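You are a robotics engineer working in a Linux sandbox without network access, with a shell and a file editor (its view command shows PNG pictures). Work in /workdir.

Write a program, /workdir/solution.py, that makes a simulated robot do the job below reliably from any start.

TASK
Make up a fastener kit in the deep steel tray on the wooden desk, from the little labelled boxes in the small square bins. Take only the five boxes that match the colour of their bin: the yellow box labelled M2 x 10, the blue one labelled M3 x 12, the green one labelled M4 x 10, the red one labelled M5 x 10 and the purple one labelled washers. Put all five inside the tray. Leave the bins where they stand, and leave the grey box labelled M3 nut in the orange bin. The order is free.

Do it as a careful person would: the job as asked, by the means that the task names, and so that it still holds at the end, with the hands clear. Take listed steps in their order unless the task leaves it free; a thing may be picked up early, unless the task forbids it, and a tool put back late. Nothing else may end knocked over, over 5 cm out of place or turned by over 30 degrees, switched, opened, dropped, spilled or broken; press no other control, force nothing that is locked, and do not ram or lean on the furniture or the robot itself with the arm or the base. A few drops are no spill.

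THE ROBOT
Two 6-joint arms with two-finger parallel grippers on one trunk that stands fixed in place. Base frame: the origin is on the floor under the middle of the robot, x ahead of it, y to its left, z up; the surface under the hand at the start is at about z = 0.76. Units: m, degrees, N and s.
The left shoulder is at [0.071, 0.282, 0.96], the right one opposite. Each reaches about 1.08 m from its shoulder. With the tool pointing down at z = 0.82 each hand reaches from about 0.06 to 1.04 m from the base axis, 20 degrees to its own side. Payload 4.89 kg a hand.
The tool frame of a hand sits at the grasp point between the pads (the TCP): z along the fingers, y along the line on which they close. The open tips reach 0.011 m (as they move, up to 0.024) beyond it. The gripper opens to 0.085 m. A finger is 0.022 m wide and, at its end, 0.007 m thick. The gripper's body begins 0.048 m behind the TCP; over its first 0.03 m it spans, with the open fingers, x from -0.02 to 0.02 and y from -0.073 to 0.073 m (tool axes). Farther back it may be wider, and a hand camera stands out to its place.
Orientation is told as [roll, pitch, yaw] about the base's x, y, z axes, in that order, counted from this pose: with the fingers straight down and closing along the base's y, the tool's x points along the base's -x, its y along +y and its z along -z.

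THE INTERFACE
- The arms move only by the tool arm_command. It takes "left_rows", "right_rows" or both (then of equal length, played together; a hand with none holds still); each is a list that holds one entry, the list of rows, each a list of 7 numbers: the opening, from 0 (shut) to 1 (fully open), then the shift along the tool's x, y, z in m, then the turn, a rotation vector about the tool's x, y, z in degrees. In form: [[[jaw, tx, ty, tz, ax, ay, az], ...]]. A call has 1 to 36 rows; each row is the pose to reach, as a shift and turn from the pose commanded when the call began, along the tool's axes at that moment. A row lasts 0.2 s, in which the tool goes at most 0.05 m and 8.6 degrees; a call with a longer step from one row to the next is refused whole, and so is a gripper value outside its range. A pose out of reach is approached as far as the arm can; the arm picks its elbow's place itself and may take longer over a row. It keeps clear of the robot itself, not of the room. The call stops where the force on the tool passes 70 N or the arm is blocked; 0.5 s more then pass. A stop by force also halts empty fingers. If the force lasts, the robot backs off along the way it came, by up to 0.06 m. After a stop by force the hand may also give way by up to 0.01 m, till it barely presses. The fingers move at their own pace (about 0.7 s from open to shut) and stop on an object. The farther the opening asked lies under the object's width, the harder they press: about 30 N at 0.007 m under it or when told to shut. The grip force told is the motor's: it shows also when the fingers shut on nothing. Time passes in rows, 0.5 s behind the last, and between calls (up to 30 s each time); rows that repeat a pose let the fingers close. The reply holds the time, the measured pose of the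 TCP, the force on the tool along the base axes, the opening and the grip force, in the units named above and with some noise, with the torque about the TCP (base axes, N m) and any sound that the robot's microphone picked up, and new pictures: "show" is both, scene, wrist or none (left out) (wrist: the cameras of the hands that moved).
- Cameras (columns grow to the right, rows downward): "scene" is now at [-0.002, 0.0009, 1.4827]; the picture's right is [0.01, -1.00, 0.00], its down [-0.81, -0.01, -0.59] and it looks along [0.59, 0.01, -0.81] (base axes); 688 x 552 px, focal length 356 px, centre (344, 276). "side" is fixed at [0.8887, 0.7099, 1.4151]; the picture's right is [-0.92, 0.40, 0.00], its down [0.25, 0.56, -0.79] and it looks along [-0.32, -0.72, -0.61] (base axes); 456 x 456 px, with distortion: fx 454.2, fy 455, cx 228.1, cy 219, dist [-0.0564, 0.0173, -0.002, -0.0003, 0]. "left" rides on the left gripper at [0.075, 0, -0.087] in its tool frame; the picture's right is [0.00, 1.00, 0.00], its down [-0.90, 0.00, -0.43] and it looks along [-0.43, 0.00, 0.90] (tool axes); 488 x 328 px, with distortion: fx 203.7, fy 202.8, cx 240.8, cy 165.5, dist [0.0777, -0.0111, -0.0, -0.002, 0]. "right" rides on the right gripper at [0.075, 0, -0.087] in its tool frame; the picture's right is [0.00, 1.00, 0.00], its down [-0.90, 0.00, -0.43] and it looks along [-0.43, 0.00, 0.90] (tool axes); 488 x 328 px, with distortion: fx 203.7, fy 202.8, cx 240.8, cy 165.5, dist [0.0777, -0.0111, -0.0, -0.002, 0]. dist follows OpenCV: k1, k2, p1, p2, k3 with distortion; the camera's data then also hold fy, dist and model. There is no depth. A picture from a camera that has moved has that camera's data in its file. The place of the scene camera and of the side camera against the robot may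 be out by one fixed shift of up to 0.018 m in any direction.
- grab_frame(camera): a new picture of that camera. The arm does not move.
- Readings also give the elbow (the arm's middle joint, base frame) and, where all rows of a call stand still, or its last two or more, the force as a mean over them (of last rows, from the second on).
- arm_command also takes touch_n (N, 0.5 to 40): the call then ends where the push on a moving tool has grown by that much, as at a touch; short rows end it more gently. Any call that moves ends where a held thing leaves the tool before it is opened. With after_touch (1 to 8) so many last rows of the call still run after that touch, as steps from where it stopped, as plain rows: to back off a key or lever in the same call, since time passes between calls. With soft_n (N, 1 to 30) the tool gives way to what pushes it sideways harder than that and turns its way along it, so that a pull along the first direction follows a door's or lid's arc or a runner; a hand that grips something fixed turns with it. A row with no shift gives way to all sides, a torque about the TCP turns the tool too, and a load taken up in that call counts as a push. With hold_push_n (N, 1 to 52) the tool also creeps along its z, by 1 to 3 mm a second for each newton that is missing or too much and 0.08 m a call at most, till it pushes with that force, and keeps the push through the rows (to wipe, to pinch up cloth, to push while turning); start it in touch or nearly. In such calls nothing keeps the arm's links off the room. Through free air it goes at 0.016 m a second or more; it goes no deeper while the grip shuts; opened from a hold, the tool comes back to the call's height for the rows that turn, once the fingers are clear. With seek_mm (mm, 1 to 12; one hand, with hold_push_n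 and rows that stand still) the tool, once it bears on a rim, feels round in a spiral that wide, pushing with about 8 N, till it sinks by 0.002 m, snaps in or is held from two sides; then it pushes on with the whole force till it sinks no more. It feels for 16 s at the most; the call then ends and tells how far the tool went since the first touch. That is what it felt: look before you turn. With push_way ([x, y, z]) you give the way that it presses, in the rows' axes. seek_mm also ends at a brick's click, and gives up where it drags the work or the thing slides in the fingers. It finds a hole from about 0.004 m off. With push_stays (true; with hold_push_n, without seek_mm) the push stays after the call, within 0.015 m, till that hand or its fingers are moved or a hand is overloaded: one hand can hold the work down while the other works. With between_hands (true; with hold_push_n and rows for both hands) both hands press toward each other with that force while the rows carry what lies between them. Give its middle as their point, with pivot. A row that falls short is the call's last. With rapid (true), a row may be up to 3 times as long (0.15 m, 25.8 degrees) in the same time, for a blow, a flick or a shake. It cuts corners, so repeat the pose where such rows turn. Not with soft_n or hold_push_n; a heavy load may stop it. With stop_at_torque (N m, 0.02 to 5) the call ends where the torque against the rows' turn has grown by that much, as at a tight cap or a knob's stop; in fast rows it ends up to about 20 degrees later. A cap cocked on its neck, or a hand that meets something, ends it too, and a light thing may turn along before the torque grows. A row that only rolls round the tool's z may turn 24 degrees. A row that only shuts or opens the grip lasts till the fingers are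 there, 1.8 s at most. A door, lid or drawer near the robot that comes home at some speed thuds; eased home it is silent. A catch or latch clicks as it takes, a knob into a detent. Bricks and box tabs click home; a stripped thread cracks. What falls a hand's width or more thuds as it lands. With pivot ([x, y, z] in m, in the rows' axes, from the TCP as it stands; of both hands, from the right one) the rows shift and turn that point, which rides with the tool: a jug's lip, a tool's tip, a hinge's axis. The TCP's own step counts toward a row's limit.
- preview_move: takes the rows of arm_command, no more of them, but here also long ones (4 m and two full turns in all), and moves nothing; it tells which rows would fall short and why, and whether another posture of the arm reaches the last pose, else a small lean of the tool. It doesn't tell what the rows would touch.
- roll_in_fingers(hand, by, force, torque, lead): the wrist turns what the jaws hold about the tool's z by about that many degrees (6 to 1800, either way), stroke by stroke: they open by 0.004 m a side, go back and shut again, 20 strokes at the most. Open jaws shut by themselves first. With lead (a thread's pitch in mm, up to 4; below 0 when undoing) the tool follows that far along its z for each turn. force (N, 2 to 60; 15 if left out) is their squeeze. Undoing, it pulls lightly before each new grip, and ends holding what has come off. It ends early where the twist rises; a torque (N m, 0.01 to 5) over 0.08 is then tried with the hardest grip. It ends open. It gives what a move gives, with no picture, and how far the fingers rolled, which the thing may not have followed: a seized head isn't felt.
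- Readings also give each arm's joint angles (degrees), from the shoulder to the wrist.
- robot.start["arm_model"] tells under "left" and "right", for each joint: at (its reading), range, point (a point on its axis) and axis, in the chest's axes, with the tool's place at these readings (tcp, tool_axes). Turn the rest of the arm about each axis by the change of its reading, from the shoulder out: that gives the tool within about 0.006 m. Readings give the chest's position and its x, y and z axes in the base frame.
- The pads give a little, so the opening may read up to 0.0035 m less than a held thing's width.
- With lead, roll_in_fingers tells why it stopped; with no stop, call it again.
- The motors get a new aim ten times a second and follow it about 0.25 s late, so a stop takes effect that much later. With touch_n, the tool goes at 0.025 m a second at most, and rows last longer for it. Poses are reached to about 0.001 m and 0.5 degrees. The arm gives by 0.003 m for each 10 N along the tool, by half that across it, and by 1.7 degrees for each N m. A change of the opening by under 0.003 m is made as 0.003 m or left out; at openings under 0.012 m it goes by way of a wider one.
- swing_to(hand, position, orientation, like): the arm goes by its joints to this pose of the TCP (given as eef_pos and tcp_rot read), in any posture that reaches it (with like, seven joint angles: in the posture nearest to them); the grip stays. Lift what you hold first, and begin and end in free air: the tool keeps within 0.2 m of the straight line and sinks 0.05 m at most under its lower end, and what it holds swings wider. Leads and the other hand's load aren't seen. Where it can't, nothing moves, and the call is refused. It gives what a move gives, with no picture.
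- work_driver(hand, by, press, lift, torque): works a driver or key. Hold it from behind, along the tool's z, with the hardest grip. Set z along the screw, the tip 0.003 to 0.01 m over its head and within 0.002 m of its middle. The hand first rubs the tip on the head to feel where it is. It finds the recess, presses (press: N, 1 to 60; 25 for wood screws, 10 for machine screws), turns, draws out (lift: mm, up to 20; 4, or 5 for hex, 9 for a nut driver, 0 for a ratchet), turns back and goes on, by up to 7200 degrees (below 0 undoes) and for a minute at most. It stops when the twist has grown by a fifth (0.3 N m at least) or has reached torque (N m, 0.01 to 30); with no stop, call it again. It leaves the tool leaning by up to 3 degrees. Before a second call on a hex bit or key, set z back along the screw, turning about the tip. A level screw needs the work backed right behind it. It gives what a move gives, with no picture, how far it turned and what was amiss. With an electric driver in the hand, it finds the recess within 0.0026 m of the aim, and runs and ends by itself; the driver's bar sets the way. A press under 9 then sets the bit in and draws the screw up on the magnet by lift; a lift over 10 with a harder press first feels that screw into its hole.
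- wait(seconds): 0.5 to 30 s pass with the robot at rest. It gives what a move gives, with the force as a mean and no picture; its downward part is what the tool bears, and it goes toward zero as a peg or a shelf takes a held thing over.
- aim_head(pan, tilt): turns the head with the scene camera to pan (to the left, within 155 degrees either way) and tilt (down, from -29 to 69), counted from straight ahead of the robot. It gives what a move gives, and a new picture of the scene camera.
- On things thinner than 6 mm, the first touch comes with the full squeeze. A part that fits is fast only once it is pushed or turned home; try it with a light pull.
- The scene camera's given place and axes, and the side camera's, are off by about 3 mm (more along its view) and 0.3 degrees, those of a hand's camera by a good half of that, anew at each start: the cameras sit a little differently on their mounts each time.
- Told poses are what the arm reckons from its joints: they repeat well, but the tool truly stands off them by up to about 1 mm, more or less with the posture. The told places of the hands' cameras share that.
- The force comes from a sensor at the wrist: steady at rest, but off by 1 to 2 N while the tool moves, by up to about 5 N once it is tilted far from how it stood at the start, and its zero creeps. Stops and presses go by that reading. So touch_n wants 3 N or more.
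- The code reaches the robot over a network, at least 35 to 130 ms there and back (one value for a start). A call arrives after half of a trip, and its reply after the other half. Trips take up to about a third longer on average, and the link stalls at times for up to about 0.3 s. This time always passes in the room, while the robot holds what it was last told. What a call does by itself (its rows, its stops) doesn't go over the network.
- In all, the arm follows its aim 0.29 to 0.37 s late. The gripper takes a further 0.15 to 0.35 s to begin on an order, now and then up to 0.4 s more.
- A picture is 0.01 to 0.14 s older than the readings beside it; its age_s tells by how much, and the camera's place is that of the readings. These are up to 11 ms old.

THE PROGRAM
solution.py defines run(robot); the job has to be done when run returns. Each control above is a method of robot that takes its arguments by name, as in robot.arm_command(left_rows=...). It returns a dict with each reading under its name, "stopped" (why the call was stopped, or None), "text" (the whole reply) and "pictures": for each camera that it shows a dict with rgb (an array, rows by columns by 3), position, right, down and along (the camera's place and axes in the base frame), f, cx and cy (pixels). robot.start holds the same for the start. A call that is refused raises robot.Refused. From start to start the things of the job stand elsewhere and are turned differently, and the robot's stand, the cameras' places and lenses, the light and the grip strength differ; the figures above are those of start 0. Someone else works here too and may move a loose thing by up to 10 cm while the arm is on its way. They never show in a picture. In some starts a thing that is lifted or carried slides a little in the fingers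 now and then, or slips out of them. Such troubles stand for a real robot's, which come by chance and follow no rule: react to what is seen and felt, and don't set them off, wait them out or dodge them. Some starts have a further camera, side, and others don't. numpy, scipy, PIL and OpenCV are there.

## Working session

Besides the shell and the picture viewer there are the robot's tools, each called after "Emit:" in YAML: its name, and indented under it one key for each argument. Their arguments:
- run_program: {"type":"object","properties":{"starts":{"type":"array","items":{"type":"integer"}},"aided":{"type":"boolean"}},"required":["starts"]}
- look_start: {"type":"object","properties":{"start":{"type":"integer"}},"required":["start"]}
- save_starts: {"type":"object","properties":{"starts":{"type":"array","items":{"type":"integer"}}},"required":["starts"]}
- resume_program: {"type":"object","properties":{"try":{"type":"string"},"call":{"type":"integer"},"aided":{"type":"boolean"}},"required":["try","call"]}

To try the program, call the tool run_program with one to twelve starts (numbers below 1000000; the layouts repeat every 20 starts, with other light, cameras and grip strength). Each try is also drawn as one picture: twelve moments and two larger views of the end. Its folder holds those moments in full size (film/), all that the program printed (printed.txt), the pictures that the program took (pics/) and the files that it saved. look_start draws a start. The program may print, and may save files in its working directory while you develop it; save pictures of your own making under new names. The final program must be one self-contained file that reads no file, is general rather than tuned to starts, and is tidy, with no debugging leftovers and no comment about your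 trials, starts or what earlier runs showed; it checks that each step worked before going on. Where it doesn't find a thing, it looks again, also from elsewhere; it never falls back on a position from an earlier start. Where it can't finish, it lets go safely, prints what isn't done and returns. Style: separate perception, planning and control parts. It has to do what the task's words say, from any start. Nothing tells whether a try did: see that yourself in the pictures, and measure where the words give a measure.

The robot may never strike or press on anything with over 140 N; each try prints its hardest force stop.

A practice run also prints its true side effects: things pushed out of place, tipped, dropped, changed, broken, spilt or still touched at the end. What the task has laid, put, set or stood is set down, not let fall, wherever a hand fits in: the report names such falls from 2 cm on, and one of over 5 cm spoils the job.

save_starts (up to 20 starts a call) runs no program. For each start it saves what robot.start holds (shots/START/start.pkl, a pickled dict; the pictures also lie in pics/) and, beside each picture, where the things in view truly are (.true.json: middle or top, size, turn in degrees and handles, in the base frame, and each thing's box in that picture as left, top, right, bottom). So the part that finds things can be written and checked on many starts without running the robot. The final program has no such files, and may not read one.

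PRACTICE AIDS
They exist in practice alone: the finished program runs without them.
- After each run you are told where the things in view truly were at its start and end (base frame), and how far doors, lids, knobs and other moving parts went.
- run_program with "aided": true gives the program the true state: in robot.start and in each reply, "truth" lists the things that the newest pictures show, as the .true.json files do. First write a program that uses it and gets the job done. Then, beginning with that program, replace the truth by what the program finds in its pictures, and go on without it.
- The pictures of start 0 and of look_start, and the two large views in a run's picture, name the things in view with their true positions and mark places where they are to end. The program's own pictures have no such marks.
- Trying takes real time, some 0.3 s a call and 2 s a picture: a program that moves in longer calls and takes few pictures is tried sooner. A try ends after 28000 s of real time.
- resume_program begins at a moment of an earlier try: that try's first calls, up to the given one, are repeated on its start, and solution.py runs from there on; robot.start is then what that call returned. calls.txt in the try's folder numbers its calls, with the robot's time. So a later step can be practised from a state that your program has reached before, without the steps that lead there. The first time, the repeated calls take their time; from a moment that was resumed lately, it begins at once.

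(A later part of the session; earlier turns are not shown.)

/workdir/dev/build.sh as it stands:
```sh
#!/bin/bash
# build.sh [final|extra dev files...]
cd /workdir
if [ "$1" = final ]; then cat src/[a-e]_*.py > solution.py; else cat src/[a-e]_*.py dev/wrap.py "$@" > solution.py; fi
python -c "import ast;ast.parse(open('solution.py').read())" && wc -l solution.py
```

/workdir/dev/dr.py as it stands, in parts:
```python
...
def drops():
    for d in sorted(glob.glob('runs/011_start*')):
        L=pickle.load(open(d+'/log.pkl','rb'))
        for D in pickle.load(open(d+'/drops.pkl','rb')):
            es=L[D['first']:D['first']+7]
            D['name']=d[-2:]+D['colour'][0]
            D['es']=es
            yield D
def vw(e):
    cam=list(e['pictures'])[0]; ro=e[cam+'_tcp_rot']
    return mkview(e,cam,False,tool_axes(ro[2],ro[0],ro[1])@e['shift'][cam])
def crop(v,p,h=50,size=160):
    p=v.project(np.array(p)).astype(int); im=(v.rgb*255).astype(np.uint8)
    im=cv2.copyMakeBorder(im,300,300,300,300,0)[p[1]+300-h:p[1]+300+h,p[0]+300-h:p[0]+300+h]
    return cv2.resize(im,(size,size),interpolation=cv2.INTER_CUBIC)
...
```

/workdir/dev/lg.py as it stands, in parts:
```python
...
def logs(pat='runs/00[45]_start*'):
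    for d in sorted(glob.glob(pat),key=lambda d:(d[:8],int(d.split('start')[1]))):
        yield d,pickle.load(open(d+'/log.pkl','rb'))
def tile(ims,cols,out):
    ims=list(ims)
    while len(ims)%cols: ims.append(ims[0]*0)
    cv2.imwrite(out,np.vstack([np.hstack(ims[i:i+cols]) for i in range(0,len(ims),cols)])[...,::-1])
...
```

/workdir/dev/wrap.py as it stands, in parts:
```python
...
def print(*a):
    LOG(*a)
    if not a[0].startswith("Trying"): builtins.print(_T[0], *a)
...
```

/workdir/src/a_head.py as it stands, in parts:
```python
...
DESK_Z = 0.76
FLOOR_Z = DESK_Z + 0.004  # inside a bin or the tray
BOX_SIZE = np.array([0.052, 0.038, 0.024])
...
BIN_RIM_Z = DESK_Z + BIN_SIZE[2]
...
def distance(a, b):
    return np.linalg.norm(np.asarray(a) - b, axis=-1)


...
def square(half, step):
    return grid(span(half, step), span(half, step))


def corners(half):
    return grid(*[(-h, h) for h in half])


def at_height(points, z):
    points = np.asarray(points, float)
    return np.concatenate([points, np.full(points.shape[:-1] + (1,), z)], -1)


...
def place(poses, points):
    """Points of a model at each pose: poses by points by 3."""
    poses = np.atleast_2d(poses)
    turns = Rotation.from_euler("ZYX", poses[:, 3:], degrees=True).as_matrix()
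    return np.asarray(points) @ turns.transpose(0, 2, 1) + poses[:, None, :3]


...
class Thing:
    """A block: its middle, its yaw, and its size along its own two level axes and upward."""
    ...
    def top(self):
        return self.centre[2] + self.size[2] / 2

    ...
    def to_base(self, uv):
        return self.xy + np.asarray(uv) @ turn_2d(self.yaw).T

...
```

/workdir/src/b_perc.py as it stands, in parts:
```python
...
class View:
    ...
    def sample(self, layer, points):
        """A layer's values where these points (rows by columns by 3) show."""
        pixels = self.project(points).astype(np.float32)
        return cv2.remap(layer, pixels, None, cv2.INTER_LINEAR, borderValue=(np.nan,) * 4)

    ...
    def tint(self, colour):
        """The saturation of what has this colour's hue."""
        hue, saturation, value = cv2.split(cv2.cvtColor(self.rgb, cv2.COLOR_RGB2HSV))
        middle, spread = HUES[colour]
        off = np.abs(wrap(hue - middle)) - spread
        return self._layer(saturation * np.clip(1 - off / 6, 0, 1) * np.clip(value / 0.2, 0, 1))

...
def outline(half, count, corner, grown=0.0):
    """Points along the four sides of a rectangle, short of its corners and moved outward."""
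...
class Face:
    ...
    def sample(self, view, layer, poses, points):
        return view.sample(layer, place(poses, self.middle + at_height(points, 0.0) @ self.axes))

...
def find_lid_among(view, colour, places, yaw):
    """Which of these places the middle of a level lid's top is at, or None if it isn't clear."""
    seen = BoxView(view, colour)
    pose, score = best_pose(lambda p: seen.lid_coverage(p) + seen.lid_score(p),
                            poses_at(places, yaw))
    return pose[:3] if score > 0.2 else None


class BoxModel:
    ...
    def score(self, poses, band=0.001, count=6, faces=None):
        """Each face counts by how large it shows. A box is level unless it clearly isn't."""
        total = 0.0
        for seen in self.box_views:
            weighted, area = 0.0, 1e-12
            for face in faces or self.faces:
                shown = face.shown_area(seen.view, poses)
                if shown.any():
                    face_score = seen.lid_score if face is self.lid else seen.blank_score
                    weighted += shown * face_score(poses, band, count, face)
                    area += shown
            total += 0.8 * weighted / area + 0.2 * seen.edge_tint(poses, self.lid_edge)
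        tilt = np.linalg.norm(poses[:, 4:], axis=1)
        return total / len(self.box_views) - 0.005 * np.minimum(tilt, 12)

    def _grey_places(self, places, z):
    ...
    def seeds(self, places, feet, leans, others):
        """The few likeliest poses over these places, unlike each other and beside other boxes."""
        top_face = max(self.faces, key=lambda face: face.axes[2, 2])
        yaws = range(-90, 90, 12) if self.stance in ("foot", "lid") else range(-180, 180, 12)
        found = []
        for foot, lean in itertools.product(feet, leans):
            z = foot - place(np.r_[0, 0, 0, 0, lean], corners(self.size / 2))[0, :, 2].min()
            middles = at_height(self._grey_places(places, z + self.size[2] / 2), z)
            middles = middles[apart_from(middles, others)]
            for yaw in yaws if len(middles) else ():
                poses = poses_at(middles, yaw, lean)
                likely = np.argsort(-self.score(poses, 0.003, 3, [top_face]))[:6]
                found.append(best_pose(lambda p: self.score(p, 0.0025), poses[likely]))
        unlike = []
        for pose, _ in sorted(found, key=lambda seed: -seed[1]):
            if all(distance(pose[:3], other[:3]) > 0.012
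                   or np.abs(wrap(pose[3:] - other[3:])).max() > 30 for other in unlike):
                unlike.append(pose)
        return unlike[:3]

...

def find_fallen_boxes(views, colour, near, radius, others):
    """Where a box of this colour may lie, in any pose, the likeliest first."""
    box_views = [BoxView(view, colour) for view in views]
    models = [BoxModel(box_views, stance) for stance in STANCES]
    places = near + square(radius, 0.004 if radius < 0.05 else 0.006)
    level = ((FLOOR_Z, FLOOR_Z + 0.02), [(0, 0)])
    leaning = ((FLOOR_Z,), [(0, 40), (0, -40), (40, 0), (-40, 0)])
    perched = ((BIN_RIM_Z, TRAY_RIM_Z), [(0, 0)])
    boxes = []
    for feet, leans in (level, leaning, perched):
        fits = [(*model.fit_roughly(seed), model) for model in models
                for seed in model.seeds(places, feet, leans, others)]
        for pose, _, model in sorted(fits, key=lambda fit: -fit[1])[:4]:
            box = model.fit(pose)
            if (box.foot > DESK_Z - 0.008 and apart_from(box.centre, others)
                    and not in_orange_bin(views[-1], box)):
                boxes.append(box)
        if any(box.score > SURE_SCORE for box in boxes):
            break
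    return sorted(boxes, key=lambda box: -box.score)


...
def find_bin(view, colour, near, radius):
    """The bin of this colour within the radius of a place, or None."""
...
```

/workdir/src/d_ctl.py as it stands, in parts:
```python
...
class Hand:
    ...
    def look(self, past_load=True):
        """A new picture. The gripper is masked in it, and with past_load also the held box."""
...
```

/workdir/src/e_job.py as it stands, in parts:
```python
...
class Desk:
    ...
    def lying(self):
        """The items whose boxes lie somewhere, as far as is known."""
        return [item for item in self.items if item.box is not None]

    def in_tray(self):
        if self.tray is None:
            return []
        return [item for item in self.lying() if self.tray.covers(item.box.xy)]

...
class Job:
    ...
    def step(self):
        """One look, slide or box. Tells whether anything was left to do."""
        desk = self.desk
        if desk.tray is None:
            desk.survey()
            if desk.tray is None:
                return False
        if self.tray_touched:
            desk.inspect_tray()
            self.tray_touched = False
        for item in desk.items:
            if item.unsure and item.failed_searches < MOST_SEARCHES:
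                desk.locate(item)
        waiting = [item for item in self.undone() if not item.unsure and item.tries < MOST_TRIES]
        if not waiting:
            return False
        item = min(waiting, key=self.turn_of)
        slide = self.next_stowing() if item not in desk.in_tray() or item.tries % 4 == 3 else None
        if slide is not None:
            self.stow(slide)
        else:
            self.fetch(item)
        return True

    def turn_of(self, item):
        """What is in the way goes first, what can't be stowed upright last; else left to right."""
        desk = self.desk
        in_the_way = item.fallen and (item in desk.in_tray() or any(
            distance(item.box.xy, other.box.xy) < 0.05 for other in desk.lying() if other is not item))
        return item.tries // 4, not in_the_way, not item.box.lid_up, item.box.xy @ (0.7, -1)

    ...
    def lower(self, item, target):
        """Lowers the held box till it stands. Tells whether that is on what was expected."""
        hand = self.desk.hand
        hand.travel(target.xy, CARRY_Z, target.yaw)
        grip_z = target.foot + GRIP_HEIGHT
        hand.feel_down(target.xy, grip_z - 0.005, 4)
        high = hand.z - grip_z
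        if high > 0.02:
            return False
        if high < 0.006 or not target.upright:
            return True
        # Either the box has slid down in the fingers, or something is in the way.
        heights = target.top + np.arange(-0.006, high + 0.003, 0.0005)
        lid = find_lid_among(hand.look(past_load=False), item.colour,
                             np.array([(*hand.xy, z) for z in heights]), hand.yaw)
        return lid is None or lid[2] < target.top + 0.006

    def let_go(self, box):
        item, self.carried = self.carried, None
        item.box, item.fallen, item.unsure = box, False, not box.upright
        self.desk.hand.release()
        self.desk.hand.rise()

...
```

```bash
cd /workdir; cat dev/wrap.py dev/inject.py dev/sum.py; ls runs dev
```

```text
# ---- development wrapper (not part of the final program) ----
import builtins, pickle, traceback
_F = open('detail.txt', 'w')
_T = [0.0]; _TR = [[]]; _J = [None]
def LOG(*a):
    builtins.print(_T[0], *a, file=_F, flush=True)
def print(*a):
    LOG(*a)
    if not a[0].startswith("Trying"): builtins.print(_T[0], *a)
class _Spy:
    def __init__(s, r):
        s._r = r; s.start = r.start; s.Refused = r.Refused; s.log = []; s.last = r.start
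    def __getattr__(s, n):
        f = getattr(s._r, n)
        def call(**k):
            L = f(**k); _T[0] = L.get('time_s', _T[0])
            if L.get('stopped') and 'changed by as much' not in L['stopped']: LOG('STOPPED', L['stopped'])
            if 'truth' in L: _TR[0] = L['truth']
            if 'left_eef_pos' in L: s.last = L
            if L.get('pictures'):
                st = traceback.extract_stack(limit=7)
                e = {a: b for a, b in {**s.last, **L}.items() if a != 'text'}
                e['where'] = [x.name for x in st[:-1]]
                D = _J[0].desk
                e['shift'] = {h: np.zeros(3) if D.hands[h].camera_shift is None else D.hands[h].camera_shift.copy() for h in D.hands}
                e['held'] = None if D.hand is None or D.hand.load is None else D.hand.load.size
                s.log.append(e)
            return L
        return call
def _err(x, names=('screw box', 'washer box')):
    c = [t for t in _TR[0] if t['name'] in names]
    if not c: return ''
    t = min(c, key=lambda t: np.linalg.norm(x.centre - t['centre']))
    return 'e%s%s' % (((x.centre - t['centre']) * 1e3).round().astype(int).tolist(), 'T%d' % t['tilt'] if t['tilt'] else '')
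def _d(b):
    if b is None: return 'None'
    return '%s y%.0f h%.0f%s f%.0f t%.0f s%.2f %s' % ((b.xy * 1e3).round().astype(int).tolist(), b.yaw, b.size[2] * 1e3, 'U' if b.lid_up else '', (b.foot - FLOOR_Z) * 1e3, b.tilt, b.score, _err(b))
def _after(owner, name, fn):
    f = owner[name] if isinstance(owner, dict) else getattr(owner, name)
    def g(*a, **k):
        out = f(*a, **k); fn(out, *a, **k); return out
    owner.__setitem__(name, g) if isinstance(owner, dict) else setattr(owner, name, g)
_after(Job, '__init__', lambda o, s, r: _J.__setitem__(0, s))
_after(Desk, 'survey', lambda o, s: LOG('survey', s.tray and round(s.tray.score, 2), [i.box and round(i.box.score, 2) for i in s.items]))
_after(Desk, 'inspect_tray', lambda o, s: LOG('tray', s.tray.xy.round(3), round(s.tray.yaw, 1), _err(s.tray, ['ultrasonic tank']), 's%.2f' % s.tray.score, '|', *['%s %s %.0f s%.2f%s %s;' % (i.colour[0], (s.tray.to_local(i.box.xy) * 1e3).round().astype(int).tolist(), wrap(i.box.yaw - s.tray.yaw - 90, 180), i.box.score, '?' * i.unsure + '' if i.box.upright else 'ODD', _err(i.box)) for i in s.in_tray()]))
_after(Desk, 'calibrate', lambda o, s, i: LOG('calib', s.hand.arm.side, None if s.hand.camera_shift is None else (s.hand.camera_shift * 1e3).round(1)))
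_after(Desk, 'examine', lambda o, s, i, xy: LOG('NOTE examine', i.colour, _d(o)))
_after(Desk, 'measure', lambda o, s, i: LOG('measure', i.colour, _d(i.box)))
_after(globals(), 'plan_grip', lambda o, b, obs: LOG('grip', o and (round(o[1], 3), round(1e3 * float(room_for_grip(o[0].xy, o[0], obs, o[1] - o[0].size[1])), 1))))
_after(globals(), 'plan_nudge', lambda o, b, *a: LOG('NOTE nudge', o and (((o.way[1] - o.way[0]) * 1e3).round().tolist(), ((o.way[0] - b.xy) * 1e3).round().tolist())))
_after(Hand, 'grip', lambda o, s, b: LOG('shut', o, s.width))
_after(Job, 'lower', lambda o, s, i, t: LOG('set', i.colour, o, round((s.desk.hand.z - t.foot - GRIP_HEIGHT) * 1e3, 1), 'STACK' * bool(t.foot > .77)))
_after(Job, 'slide', lambda o, s, i, t: LOG('slid', i.colour))
_run = run
def run(robot):
    spy = _Spy(robot)
    try:
        _run(spy)
    finally:
        pickle.dump(spy.log, open('log.pkl', 'wb'))

# test drops: the fingers open on purpose during a carry
_rng = [None]; _left = [1]
_put = Job.put_in_tray
def _put2(self, item):
    hand = self.desk.hand
    if _rng[0] is None:
        _rng[0] = np.random.default_rng(int(abs(hand.robot.start['left_eef_pos'][0]) * 1e6)); _left.append(set(_rng[0].choice(5, 2, replace=False).tolist())); _left[0] = 0
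    rng = _rng[0]; n = _left[0]
    if not item.fallen:
        _left[0] += 1
        if n in _left[1]:
            f = rng.choice([0, rng.uniform(0.1, .5), rng.uniform(.3, 1), rng.uniform(.7, 1.1)])
            xy = hand.xy + (self.desk.tray.xy - hand.xy) * f
            hand.move(hand.arm.nearest_reached(xy, CARRY_Z), CARRY_Z - .015 * (f == 0), hand.yaw + (self.desk.across_tray() - hand.yaw) * min(f, 1))
            hand.load = None; hand.opening = .06
            hand._command(hand.xy + (self.desk.tray.xy - xy) * .1 * (f > 0), hand.z, hand.yaw, dwell=3); hand.opening = 0.0
            LOG('NOTE DROP', item.colour, round(f, 2))
            raise Slipped('test drop')
    _put(self, item)
Job.put_in_tray = _put2
import sys,glob,re
W=int(sys.argv[2]) if len(sys.argv)>2 else 700
for d in sorted(glob.glob('/workdir/runs/%s_start*'%sys.argv[1]),key=lambda d:int(d.split('start')[1])):
    L=open(d+'/detail.txt').read().splitlines()
    ev=[];prev=None
    for l in L:
        if 'Trying' in l or 'STOPPED' in l or 'NOTE' in l or 'STACK' in l:
            m=l.split(' ',1)[1].replace('Trying again: ','!').replace('the ','').replace('NOTE ','').replace(', ',',').replace('; commanded pose is now measured one','')
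            m=re.sub(r'examine (\w)\w+ \[.*?\] y\S+',r'ex \1',m)
            if m!=prev and 'test drop' not in m: ev.append(l.split('.')[0]+' '+m)
            prev=m
    sets=[l.split()[4] for l in L if ' set ' in l]
    errs=[abs(int(x)) for l in L if ' tray ' in l for m in re.findall(r'e\[(.*?)\]',l) for x in m.split(',')]
    cal=[l for l in L if ' calib ' in l]
    print('##',d.split('start')[1],L[-1][:70],'| set',','.join(sets),'| err',max(errs or [0]),'| cal',len(cal),'|','; '.join(ev)[:W])
dev:
aided1.py
aidedhead.py
base.py
build.sh
col.py
core.py
dr.py
drops.py
e1.py
e2.py
e3.py
e4.py
e5.py
e6.py
e7.py
inject.py
lg.py
mont.py
sum.py
v1.py
v2.py
v3.py
v4.py
v5.py
v6.py
v7.py
v8.py
v9.py
wrap.py

runs:
002_start0
003_start0
004_start1
004_start2
004_start3
004_start4
004_start5
004_start6
005_start10
005_start11
005_start12
005_start13
005_start14
005_start15
005_start16
005_start7
005_start8
005_start9
006_start1
006_start5
007_start1
007_start5
008_start0
008_start12
009_start0
009_start12
010_start17
010_start18
010_start19
010_start22
010_start23
010_start24
010_start26
010_start27
010_start28
010_start29
010_start30
010_start31
011_start40
011_start41
011_start42
011_start43
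011_start44
011_start45
011_start46
011_start47
011_start48
011_start49
011_start50
011_start52
012_start60
012_start61
012_start62
012_start63
012_start64
012_start65
```

```bash
cd /workdir; cp -r src src_v2; python - <<'E'
import re
p='src/b_perc.py'; s=open(p).read()
old='''        """Each face counts by how large it shows. A box is level unless it clearly isn't."""
'''
new='''        """Each face counts by how large it shows.

        A box is level unless it clearly isn't, and no corner of it lies under the desk's top.
        """
'''
assert old in s; s=s.replace(old,new)
old='''        return total / len(self.box_views) - 0.005 * np.minimum(tilt, 12)
'''
new='''        sunk = np.maximum(DESK_Z - 0.003 - self._lowest_z(poses), 0)
        return total / len(self.box_views) - 0.005 * np.minimum(tilt, 12) - 15 * sunk

    def _lowest_z(self, poses):
        return place(poses, corners(self.size / 2))[..., 2].min(-1)
'''
assert old in s; s=s.replace(old,new)
old='''            z = foot - place(np.r_[0, 0, 0, 0, lean], corners(self.size / 2))[0, :, 2].min()
'''
new='''            z = foot - self._lowest_z(np.r_[0, 0, 0, 0, lean])[0]
'''
assert old in s; s=s.replace(old,new)
open(p,'w').write(s)

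p='src/e_job.py'; s=open(p).read()
old=s[s.index("        if high > 0.02:\n"):s.index("    def let_go")]
new='''        if high < 0.006:
            return True
        # Either the box has slid down in the fingers, or something is in the way.
        if target.upright:
            heights = target.top + np.arange(-0.006, high + 0.003, 0.0005)
            lid = find_lid_among(hand.look(past_load=False), item.colour,
                                 np.array([(*hand.xy, z) for z in heights]), hand.yaw)
            if lid is not None:
                return lid[2] < target.top + 0.006
        return high < 0.02

'''
s=s.replace(old,new)
old=s[s.index("        desk = self.desk\n        in_the_way"):s.index("        return item.tries // 4")]
new='''        crowding = any(distance(item.box.xy, other.box.xy) < 0.05
                       for other in self.desk.lying() if other is not item)
        in_the_way = item.fallen and (crowding or item in self.desk.in_tray())
'''
s=s.replace(old,new)
open(p,'w').write(s)
E
cat dev/e7.py dev/dr.py dev/core.py dev/lg.py
```

```text
import sys,time; sys.path.insert(0,'dev')
from dr import *
from multiprocessing import Pool
cv2.setNumThreads(1)
def others(D):
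    t=D['truth']
    return [Thing(np.array(o['centre']),0,BOX_SIZE) for o in D['es'][0]['truth'] if o['name'] in('screw box','washer box') and distance(o['centre'],t['centre'])>.005 and (o['tilt']>0 or distance(o['centre'][:2],D['tray']['centre'][:2])<.1)]
def job(D):
    rng=np.random.default_rng(1); t=D['truth']; t0=time.time()
    b=find_fallen_boxes([vw(D['es'][i]) for i in (3,5,4)],D['colour'],np.array(t['centre'][:2])+rng.uniform(-.01,.01,2),.03,others(D))[0]
    t1=time.time()
    B=find_fallen_boxes([vw(D['es'][i]) for i in (0,1)],D['colour'],D['at'],.15,others(D))
    bins=[(c,find_bin(vw(D['es'][4]),c,b.xy,.09)) for c in COLOURS]
    tb=[np.array(o['centre'][:2]) for o in D['es'][4]['truth'] if o['name']=='printed bin']
    return '%s t%3d h%2.0f| h%2.0f %s t%2.0f e%-12s s%.2f %2.0fs | d%3.0f %s %.0fs | nb%d %s'%(D['name'],t['tilt'],np.diff(t['foot_top_z'])[0]*1e3,b.size[2]*1e3,'U' if b.lid_up else ' ',b.tilt,((b.centre-t['centre'])*1e3).round().astype(int).tolist(),b.score,t1-t0,distance(D['at'],t['centre'][:2])*1e3,' '.join('%.0f/%.2f'%(distance(x.xy,t['centre'][:2])*1e3,x.score) for x in B[:2]),time.time()-t1,sum(distance(p,b.xy)<.09 for p in tb),' '.join('%s%.1f/%.2f'%(c[0],min([1]+[distance(x.xy,p) for p in tb])*1e3,x.score) for c,x in bins if x))
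if __name__=='__main__':
  with Pool(2) as p: print('\n'.join(p.map(job,list(drops()),1)))
import sys; sys.path.insert(0,'dev')
from lg import *; from core import *
def drops():
    for d in sorted(glob.glob('runs/011_start*')):
        L=pickle.load(open(d+'/log.pkl','rb'))
        for D in pickle.load(open(d+'/drops.pkl','rb')):
            es=L[D['first']:D['first']+7]
            D['name']=d[-2:]+D['colour'][0]
            D['es']=es
            yield D
def vw(e):
    cam=list(e['pictures'])[0]; ro=e[cam+'_tcp_rot']
    return mkview(e,cam,False,tool_axes(ro[2],ro[0],ro[1])@e['shift'][cam])
def crop(v,p,h=50,size=160):
    p=v.project(np.array(p)).astype(int); im=(v.rgb*255).astype(np.uint8)
    im=cv2.copyMakeBorder(im,300,300,300,300,0)[p[1]+300-h:p[1]+300+h,p[0]+300-h:p[0]+300+h]
    return cv2.resize(im,(size,size),interpolation=cv2.INTER_CUBIC)
if __name__=='__main__':
    ims=[]
    for D in drops():
        im=crop(vw(D['es'][2]),D['truth']['centre']); cv2.putText(im,D['name']+' %d'%D['truth']['tilt'],(2,14),0,.5,(255,0,255),2); ims.append(im)
    print(len(ims)); tile(ims,8,'/tmp/a.png')
import glob
exec(''.join(open(f).read() for f in sorted(glob.glob('/workdir/src/[a-c]_*.py'))))
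def mkview(r,cam,held=False,shift=0.0):
    v=View(r['pictures'][cam],shift)
    if cam in('left','right'):
        ro=r[cam+'_tcp_rot']; R=tool_axes(ro[2],ro[0],ro[1]); p=np.array(r[cam+'_eef_pos'])
        for s in hand_shapes(r[cam+'_width']): v.hide(p+s@R.T)
        if held: v.hide(p+(grid((-.027,.027),(-.02,.02),(0.003,0.036)))@R.T)
    return v
import pickle,glob,cv2,numpy as np
def logs(pat='runs/00[45]_start*'):
    for d in sorted(glob.glob(pat),key=lambda d:(d[:8],int(d.split('start')[1]))):
        yield d,pickle.load(open(d+'/log.pkl','rb'))
def tile(ims,cols,out):
    ims=list(ims)
    while len(ims)%cols: ims.append(ims[0]*0)
    cv2.imwrite(out,np.vstack([np.hstack(ims[i:i+cols]) for i in range(0,len(ims),cols)])[...,::-1])
def load(d): return pickle.load(open('runs/'+d+'/log.pkl','rb'))
def pic(e):
    cam=list(e['pictures'])[0]; return cam,e['pictures'][cam]['rgb']
```

```bash
cd /workdir; time python dev/e7.py
```

```text
40g t180 h24| h24   t 7 e[1, -1, 0]   s0.73  7s | d 22 4/0.77 4/0.77 8s | nb1 g1.2/0.82 p1.8/0.59
40r t 13 h33| h24 U t 4 e[-1, -1, 0]  s0.83  6s | d 31 2/0.72 2/0.72 9s | nb1 g1.2/0.59
40p t 87 h39| h38   t 0 e[1, -2, -5]  s0.45 25s | d 59 1/0.45 1/0.45 37s | nb0 
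41y t180 h24| h24   t 0 e[0, 0, -2]   s0.68  7s | d 36 2/0.75 6/0.44 10s | nb0 
41r t180 h24| h24   t 0 e[1, 0, 0]    s0.80  5s | d 17 1/0.79 1/0.79 7s | nb1 r1.1/0.85 p1.0/0.46
41g t180 h24| h24   t 0 e[-1, 1, -1]  s0.75  7s | d 26 1/0.75 1/0.75 9s | nb0 
41p t 87 h39| h38   t 2 e[-2, 4, -1]  s0.85  6s | d 40 1/0.80 1/0.80 7s | nb1 r0.7/0.74 p1.4/0.87
42r t  0 h24| h24 U t 0 e[0, 0, 0]    s0.88 22s | d 18 1/0.78 1/0.78 37s | nb0 
42y t 47 h44| h24 U t47 e[0, 0, -1]   s0.38 24s | d 57 2/0.38 11/0.38 41s | nb0 
42b t  0 h24| h24 U t 0 e[0, 0, 0]    s0.77  5s | d 13 1/0.71 1/0.71 9s | nb1 b0.6/0.89
43g t180 h24| h24   t 0 e[0, -1, -3]  s0.81  6s | d 19 1/0.85 9/0.61 7s | nb1 g0.7/0.86
43r t  0 h24| h24 U t 0 e[0, 0, 0]    s0.91  5s | d 12 0/0.78 0/0.78 6s | nb1 r1.3/0.88
44g t  0 h24| h24 U t 0 e[0, -1, 0]   s0.85  6s | d 35 0/0.82 0/0.82 9s | nb0 
45y t 87 h39| h38   t 0 e[0, 1, -2]   s0.81  6s | d 50 0/0.63 0/0.63 9s | nb1 
45p t180 h24| h24   t 1 e[1, -2, -2]  s0.74  6s | d 16 3/0.71 3/0.71 5s | nb1 p1.0/0.83
45g t180 h24| h24   t 0 e[1, -1, -4]  s0.61  6s | d 25 2/0.52 2/0.52 29s | nb0 
45r t 87 h39| h38   t 0 e[-1, -1, -2] s0.74  6s | d 34 4/0.68 4/0.68 8s | nb0 g2.3/0.46
46r t  0 h24| h24 U t 0 e[0, 0, -1]   s0.87  5s | d 69 1/0.80 1/0.80 6s | nb1 r0.9/0.63
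47y t180 h24| h24   t 0 e[1, -1, -2]  s0.37 23s | d 57 1/0.47 1/0.47 36s | nb0 
47r t 87 h39| h38   t 2 e[1, 2, -3]   s0.87  7s | d 63 3/0.89 3/0.89 9s | nb0 
47g t 87 h53| h52   t 4 e[0, 1, -2]   s0.69  7s | d  7 1/0.72 1/0.72 9s | nb0 
47p t  0 h24| h24 U t 0 e[1, 0, 1]    s0.89  5s | d 11 1/0.80 1/0.80 6s | nb1 r0.6/0.70 p0.6/0.84
48p t 87 h39| h38   t 3 e[0, 0, -3]   s0.69  7s | d 70 1/0.65 1/0.65 8s | nb0 
48g t 87 h39| h38   t 4 e[0, 1, -1]   s0.77  6s | d120 1/0.67 5/0.54 7s | nb0 
48r t  0 h24| h24 U t 0 e[1, 0, 0]    s0.91  4s | d  8 1/0.83 1/0.83 6s | nb1 r0.3/0.86
48y t 87 h53| h52   t 2 e[0, 0, 0]    s0.71  6s | d 55 0/0.63 2/0.47 8s | nb0 
49g t 87 h39| h38   t 4 e[-1, -1, -2] s0.82  5s | d 27 2/0.80 2/0.80 7s | nb1 g1.0/0.85
50g t180 h24| h24   t 0 e[0, 0, -1]   s0.83  5s | d 16 1/0.78 9/0.64 6s | nb1 g0.8/0.86
50r t  0 h24| h24 U t 0 e[0, 0, 0]    s0.91  4s | d  2 1/0.83 1/0.83 6s | nb1 r0.9/0.87
50p t  0 h24| h24 U t 0 e[0, 0, 0]    s0.82  5s | d  4 1/0.70 0/0.70 6s | nb1 g1.8/0.78
50y t180 h24| h24   t 0 e[0, 0, -1]   s0.82  5s | d  7 0/0.73 8/0.56 7s | nb1 y0.3/0.83
52g t180 h24| h24   t 2 e[1, -2, -1]  s0.70  6s | d 29 3/0.66 3/0.66 7s | nb0 
52r t  0 h24| h24 U t 0 e[1, -2, 0]   s0.86  5s | d  2 2/0.79 2/0.79 7s | nb0 
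52p t 87 h39| h38   t 0 e[2, -2, -2]  s0.84  5s | d 19 3/0.82 3/0.82 5s | nb1 p1.1/0.87
52y t 87 h53| h52   t 4 e[-1, 0, 0]   s0.71  7s | d 25 7/0.68 7/0.52 10s | nb0 
real	5m42.322s
user	11m9.943s
sys	0m2.575s
```

```bash
cd /workdir; cat > dev/e8.py <<'E'
import sys,time; sys.path.insert(0,'dev')
from dr import *
from multiprocessing import Pool
cv2.setNumThreads(1)
def job(D):
    tr=D['es'][0]['truth']
    oth=[Thing(np.array(o['centre']),0,BOX_SIZE) for o in tr if o['name'] in('screw box','washer box')]
    nut=[o for o in tr if 'nut' in o['name']]
    vs=[vw(D['es'][i]) for i in (0,1)]
    B=find_fallen_boxes(vs,D['colour'],D['at'],.16,oth)
    dn=distance(nut[0]['centre'][:2],D['at']) if nut else -1
    out='%s nutd %.0f |'%(D['name'],dn*1e3)
    for b in B[:3]:
        out+=' s%.2f h%.0f f%.0f t%.0f dn%.0f dt%.0f db%.0f;'%(b.score,b.size[2]*1e3,(b.foot-FLOOR_Z)*1e3,b.tilt,distance(nut[0]['centre'][:2],b.xy)*1e3 if nut else -1,distance(D['tray']['centre'][:2],b.xy)*1e3,min(distance(o.centre,b.centre) for o in oth)*1e3)
    return out
if __name__=='__main__':
  Ds=list(drops())
  print(set(o['name'] for o in Ds[0]['es'][0]['truth']))
  with Pool(2) as p: print('\n'.join(p.map(job,Ds[::2],1)))
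E
time python dev/e8.py
```

```text
{'printed bin', 'washer box', 'solder reel', 'nut box', 'needle-nose pliers', 'gooseneck holder', 'ultrasonic tank', 'soldering station power switch', 'screw box'}
40g nutd 520 | s0.51 h24 f43 t3 dn492 dt194 db43; s0.51 h24 f43 t3 dn492 dt194 db43; s0.51 h24 f43 t3 dn492 dt194 db43;
40p nutd 374 | s0.42 h52 f36 t4 dn338 dt49 db53; s0.42 h52 f38 t11 dn341 dt51 db53; s0.35 h52 f2 t2 dn344 dt56 db26;
41r nutd 660 | s0.50 h24 f-7 t0 dn659 dt309 db18; s0.49 h24 f36 t0 dn636 dt288 db37; s0.49 h24 f36 t0 dn636 dt288 db37;
41p nutd 573 | s0.46 h24 f31 t20 dn605 dt231 db24; s0.46 h24 f31 t20 dn605 dt230 db25; s0.45 h24 f36 t0 dn600 dt226 db31;
42y nutd 339 | s0.38 h38 f34 t3 dn323 dt75 db33; s0.38 h38 f34 t3 dn323 dt75 db33; s0.38 h52 f1 t0 dn385 dt77 db64;
43g nutd 520 | s0.51 h24 f54 t0 dn491 dt198 db55; s0.51 h38 f11 t34 dn506 dt213 db19; s0.50 h24 f18 t0 dn496 dt203 db19;
44g nutd 295 | s0.42 h38 f-7 t1 dn258 dt44 db28; s0.36 h52 f39 t0 dn258 dt29 db53;
45p nutd 604 | s0.48 h24 f4 t0 dn598 dt224 db18; s0.47 h52 f81 t4 dn568 dt192 db99; s0.45 h52 f69 t6 dn568 dt193 db87;
45r nutd 390 | s0.32 h24 f3 t0 dn407 dt37 db21; s0.31 h24 f4 t0 dn421 dt47 db21; s0.30 h24 f31 t0 dn413 dt38 db26;
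47y nutd 328 | s0.33 h38 f27 t2 dn388 dt83 db55; s0.33 h52 f33 t1 dn387 dt81 db64; s0.33 h52 f33 t0 dn390 dt84 db65;
47g nutd 341 | s0.33 h52 f8 t33 dn326 dt12 db23; s0.33 h52 f9 t4 dn353 dt36 db20; s0.30 h38 f39 t2 dn307 dt17 db50;
48p nutd 348 | s0.45 h52 f29 t3 dn278 dt43 db36; s0.44 h52 f33 t4 dn277 dt44 db40; s0.39 h38 f33 t0 dn282 dt41 db34;
48r nutd 652 | s0.65 h24 f18 t0 dn653 dt383 db19; s0.48 h24 f1 t0 dn644 dt370 db18;
49g nutd 521 | s0.47 h24 f75 t0 dn509 dt201 db72; s0.47 h24 f32 t1 dn519 dt215 db27; s0.47 h24 f32 t1 dn519 dt215 db27;
50r nutd 660 | s0.46 h24 f-2 t0 dn672 dt357 db17; s0.44 h24 f53 t0 dn656 dt340 db53; s0.33 h38 f18 t0 dn659 dt343 db25;
50y nutd 171 | s0.48 h24 f18 t4 dn175 dt143 db19; s0.48 h24 f18 t4 dn175 dt143 db19; s0.47 h52 f83 t0 dn203 dt118 db103;
52r nutd 335 | s0.40 h24 f21 t0 dn343 dt22 db17; s0.40 h24 f22 t0 dn343 dt22 db17; s0.36 h38 f21 t0 dn355 dt32 db23;
52y nutd 286 | s0.37 h24 f26 t0 dn271 dt52 db18; s0.37 h24 f26 t0 dn272 dt52 db19; s0.34 h24 f108 t0 dn320 dt66 db107;
real	5m13.909s
user	9m47.305s
sys	0m0.517s
```

```bash
cd /workdir; cat > dev/e9.py <<'E'
import sys,time; sys.path.insert(0,'dev')
from dr import *
import collections
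def frac(view,box):
    walls = at_height(box.to_base(outline((0.033, 0.033), 12, 0.0)), BIN_RIM_Z - 0.02)
    return (np.nan_to_num(view.sample(view.tint("orange"), walls[None])) > 0.75).mean()
R=collections.defaultdict(list)
for d,L in logs('runs/01[012]_start*'):
    for e in L:
        cam=list(e['pictures'])[0]
        if cam not in('left','right') or 'truth' not in e: continue
        v=None
        for o in e['truth']:
            if o['name'] in('nut box','screw box','washer box') and distance(o['centre'][:2],e[cam+'_eef_pos'][:2])<(.2 if o['name']=='nut box' else .07) and o['centre'][2]<.79:
                v=v or vw(e)
                R[o['name']=='nut box'].append((round(frac(v,Thing(np.array(o['centre']),o.get('turn',o.get('yaw',0)) if not isinstance(o.get('turn'),list) else o['turn'][-1],BOX_SIZE)),2),d[-2:],round(float(distance(o['centre'][:2],e[cam+'_eef_pos'][:2])),2)))
print(o)
for k,v in R.items():
    a=np.array([x[0] for x in v]); print(k,len(a),np.percentile(a,[0,1,5,25,50,75,95,99,100]))
print(sorted(R[False])[-15:]); print(sorted(R[True])[:25])
E
time python dev/e9.py
```

```text
{'name': 'printed bin', 'centre': [0.67, 0.38, 0.78], 'size': [0.084, 0.084, 0.04], 'yaw': -90.0, 'tilt': 0, 'foot_top_z': [0.76, 0.8]}
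False 2198 [0.   0.   0.   0.   0.   0.   0.08 0.19 0.33]
True 784 [0.   0.   0.   0.06 0.25 0.35 0.56 0.81 0.96]
[(np.float64(0.21), '50', 0.05), (np.float64(0.21), '50', 0.05), (np.float64(0.21), '52', 0.03), (np.float64(0.21), '63', 0.0), (np.float64(0.21), '64', 0.02), (np.float64(0.23), '17', 0.01), (np.float64(0.23), '29', 0.07), (np.float64(0.23), '50', 0.05), (np.float64(0.23), '50', 0.06), (np.float64(0.23), '63', 0.0), (np.float64(0.25), '50', 0.06), (np.float64(0.27), '40', 0.0), (np.float64(0.27), '65', 0.03), (np.float64(0.31), '63', 0.02), (np.float64(0.33), '65', 0.07)]
[(np.float64(0.0), '17', 0.14), (np.float64(0.0), '17', 0.17), (np.float64(0.0), '18', 0.14), (np.float64(0.0), '18', 0.17), (np.float64(0.0), '19', 0.14), (np.float64(0.0), '19', 0.17), (np.float64(0.0), '22', 0.14), (np.float64(0.0), '22', 0.16), (np.float64(0.0), '22', 0.16), (np.float64(0.0), '22', 0.17), (np.float64(0.0), '22', 0.17), (np.float64(0.0), '22', 0.17), (np.float64(0.0), '22', 0.18), (np.float64(0.0), '22', 0.18), (np.float64(0.0), '22', 0.2), (np.float64(0.0), '23', 0.13), (np.float64(0.0), '23', 0.13), (np.float64(0.0), '23', 0.15), (np.float64(0.0), '23', 0.15), (np.float64(0.0), '23', 0.15), (np.float64(0.0), '23', 0.15), (np.float64(0.0), '23', 0.16), (np.float64(0.0), '23', 0.16), (np.float64(0.0), '23', 0.16), (np.float64(0.0), '23', 0.16)]
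real	0m8.038s
user	0m7.597s
sys	0m1.449s
```

```bash
cd /workdir; cat > dev/e10.py <<'E'
import sys,time; sys.path.insert(0,'dev')
from dr import *
import core
from multiprocessing import Pool
cv2.setNumThreads(1)
def frac(view,box):
    walls = at_height(box.to_base(outline((0.033, 0.033), 12, 0.0)), BIN_RIM_Z - 0.02)
    return (np.nan_to_num(view.sample(view.tint("orange"), walls[None])) > 0.75).mean()
core.in_orange_bin=lambda v,b:False
S=[]
for d,L in logs('runs/01[012]_start*'):
    c=[]
    for e in L:
        cam=list(e['pictures'])[0]
        if cam not in('left','right') or 'truth' not in e: continue
        for o in e['truth']:
            if o['name']=='nut box':
                c.append((float(distance(o['centre'][:2],e[cam+'_eef_pos'][:2])),len(c),e,o))
    c.sort(key=lambda x:x[:2])
    if c: S.append((d[-2:],c[:3]))
def job(s):
    n,c=s; o=c[0][3]; vs=[vw(x[2]) for x in c]
    out='%s d%.2f'%(n,c[0][0])
    for col in ('red','yellow'):
        B=find_fallen_boxes(vs[:2],col,np.array(o['centre'][:2]),.02,[])
        b=B[0] if B else None
        if b: out+=' | %s s%.2f h%.0f%s f%.0f e%.0f fr%.2f'%(col[0],b.score,b.size[2]*1e3,'U'*b.lid_up,(b.foot-FLOOR_Z)*1e3,distance(b.xy,o['centre'][:2])*1e3,frac(vs[0],b))
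    bn=find_bin(vs[0],'orange',np.array(o['centre'][:2]),.05)
    out+=' bin %s'%(bn and '%.2f %.0f'%(bn.score,1e3*distance(bn.xy,o['centre'][:2])))
    return out
if __name__=='__main__':
  tile([crop(vw(c[0][2]),c[0][3]['centre'],60,180) for n,c in S],8,'/tmp/a.png')
  with Pool(2) as p: print('\n'.join(p.map(job,S[::2],1)))
E
time python dev/e10.py
```

```text
17 d0.14 | r s0.30 h38 f13 e17 fr0.10 | y s0.23 h52 f-4 e15 fr0.17 bin None
19 d0.13 | r s0.39 h24 f-0 e1 fr0.71 | y s0.34 h24 f0 e1 fr0.60 bin None
23 d0.10 | r s0.30 h52 f1 e13 fr0.15 | y s0.24 h24U f18 e29 fr0.06 bin None
26 d0.14 | r s0.26 h52 f8 e13 fr0.29 | y s0.17 h24 f4 e1 fr0.38 bin None
28 d0.14 | r s0.65 h52 f2 e13 fr0.38 | y s0.47 h52 f4 e12 fr0.46 bin None
30 d0.14 | r s0.23 h24U f0 e17 fr0.15 | y s0.20 h24 f8 e12 fr0.17 bin None
40 d0.14 | r s0.35 h24U f16 e12 fr0.50 | y s0.33 h52 f-1 e14 fr0.46 bin None
42 d0.10 | r s0.32 h52 f-1 e17 fr0.62 | y s0.24 h52 f1 e13 fr0.60 bin None
44 d0.12 | r s0.37 h24 f13 e9 fr0.48 | y s0.32 h24 f14 e10 fr0.71 bin None
46 d0.14 | r s0.33 h52 f6 e17 fr0.04 | y s0.34 h52 f-4 e14 fr0.12 bin None
48 d0.14 | r s0.28 h38 f9 e16 fr0.31 | y s0.36 h24 f11 e15 fr0.44 bin None
50 d0.12 | r s0.08 h24U f-4 e13 fr0.31 | y s0.09 h24U f1 e28 fr0.12 bin None
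60 d0.14 | r s0.58 h24U f13 e4 fr0.69 | y s0.49 h24 f14 e10 fr0.69 bin None
62 d0.14 | r s0.34 h52 f6 e18 fr0.15 | y s0.34 h24 f13 e17 fr0.17 bin None
64 d0.11 | r s0.07 h24U f-1 e15 fr0.19 | y s0.06 h24U f3 e25 fr0.00 bin None
real	2m29.275s
user	4m55.692s
sys	0m0.468s
```

View /tmp/a.png

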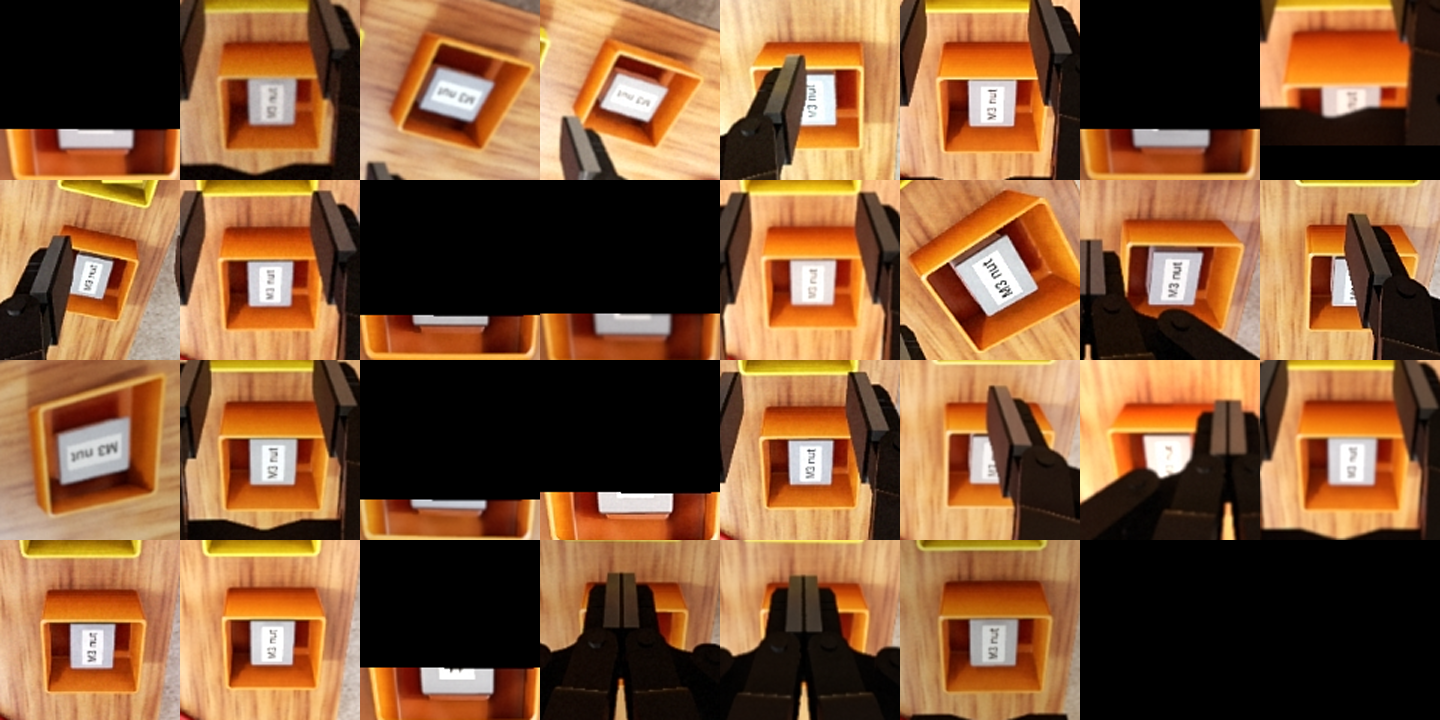

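```bash
cd /workdir; cat > dev/e9.py <<'E'
import sys,time; sys.path.insert(0,'dev')
from dr import *
import collections
rng=np.random.default_rng(0)
def feats(view,box):
    hue, saturation, value = cv2.split(cv2.cvtColor(view.rgb, cv2.COLOR_RGB2HSV))
    T={c:view.tint(c) for c in ('orange','red','yellow')}
    pts=at_height(box.xy+square(.048,.004),BIN_RIM_Z-.01)[None]
    o,r,y=(view.sample(T[c],pts)[0] for c in T)
    seen=np.isfinite(o)
    if seen.mean()<.6: return None
    return [(o[seen]>.75).mean(),(o[seen]>.8).mean(),(o[seen]>.75).mean()-(r[seen]>.5).mean()*.5-(y[seen]>.6).mean()*.5]
R=collections.defaultdict(list)
for d,L in logs('runs/01[012]_start*'):
    for e in L:
        cam=list(e['pictures'])[0]
        if cam not in('left','right') or 'truth' not in e: continue
        v=None
        for o in e['truth']:
            if o['name'] in('nut box','screw box','washer box') and distance(o['centre'][:2],e[cam+'_eef_pos'][:2])<(.2 if o['name']=='nut box' else .07) and o['centre'][2]<.79:
                v=v or vw(e)
                f=feats(v,Thing(np.array(o['centre'])+np.r_[rng.uniform(-.012,.012,2),0],o['yaw'],BOX_SIZE))
                if f: R[o['name']=='nut box'].append(f+[int(d[-2:])])
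np.set_printoptions(precision=2,suppress=True)
for k,v in R.items():
    a=np.array(v); print(k,len(a)); print(np.percentile(a[:,:-1],[0,1,5,25,50,75,95,99,100],axis=0).T)
    o=np.argsort(a[:,2]); print(a[o[:8] if k else o[-8:]])
E
time python dev/e9.py
```

```text
False 2031
[[ 0.    0.    0.    0.    0.    0.03  0.09  0.13  0.21]
 [ 0.    0.    0.    0.    0.    0.01  0.06  0.1   0.15]
 [-0.37 -0.33 -0.26 -0.08  0.    0.    0.05  0.09  0.21]]
[[ 0.1   0.09  0.1  31.  ]
 [ 0.1   0.03  0.1  52.  ]
 [ 0.13  0.09  0.12 45.  ]
 [ 0.13  0.04  0.13 52.  ]
 [ 0.13  0.09  0.13 62.  ]
 [ 0.13  0.1   0.13 65.  ]
 [ 0.15  0.11  0.15 52.  ]
 [ 0.21  0.09  0.21 40.  ]]
True 110
[[0.25 0.25 0.29 0.38 0.43 0.47 0.52 0.59 0.62]
 [0.2  0.21 0.27 0.35 0.4  0.44 0.49 0.54 0.59]
 [0.22 0.22 0.26 0.34 0.39 0.44 0.48 0.56 0.61]]
[[ 0.25  0.2   0.22 23.  ]
 [ 0.25  0.24  0.22 22.  ]
 [ 0.26  0.21  0.23 23.  ]
 [ 0.28  0.26  0.24 24.  ]
 [ 0.26  0.25  0.24 22.  ]
 [ 0.32  0.28  0.26 18.  ]
 [ 0.3   0.27  0.26 23.  ]
 [ 0.28  0.27  0.27 22.  ]]
real	0m18.054s
user	0m18.269s
sys	0m2.610s
```

```bash
cd /workdir; python - <<'E'
p='src/b_perc.py'; s=open(p).read()
old=s[s.index('    walls = at_height(box.to_base(outline((0.033'):s.index("\n\ndef find_fallen_boxes")]
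new='''    around = at_height(box.xy + square(0.048, 0.004), BIN_RIM_Z - 0.01)
    tint = view.sample(view.tint("orange"), around[None])
    return box.foot < FLOOR_Z + 0.018 and (tint > 0.8).sum() > 0.18 * np.isfinite(tint).sum()
'''
s=s.replace(old,new)
open(p,'w').write(s)
E
grep -n "in_orange_bin" -A6 src/b_perc.py | head -30; dev/build.sh dev/inject.py; awk 'length>100' src/*.py; python -m pyflakes --version 2>&1 | head -1
```

```text
337:def in_orange_bin(view, box):
338-    """Whether a box stands on the floor between orange walls, as the nut box does."""
339-    around = at_height(box.xy + square(0.048, 0.004), BIN_RIM_Z - 0.01)
340-    tint = view.sample(view.tint("orange"), around[None])
341-    return box.foot < FLOOR_Z + 0.018 and (tint > 0.8).sum() > 0.18 * np.isfinite(tint).sum()
342-
343-
--
359:                    and not in_orange_bin(views[-1], box)):
360-                boxes.append(box)
361-        if any(box.score > SURE_SCORE for box in boxes):
362-            break
363-    return sorted(boxes, key=lambda box: -box.score)
364-
365-
1480 solution.py
python3.13: No module named pyflakes
```

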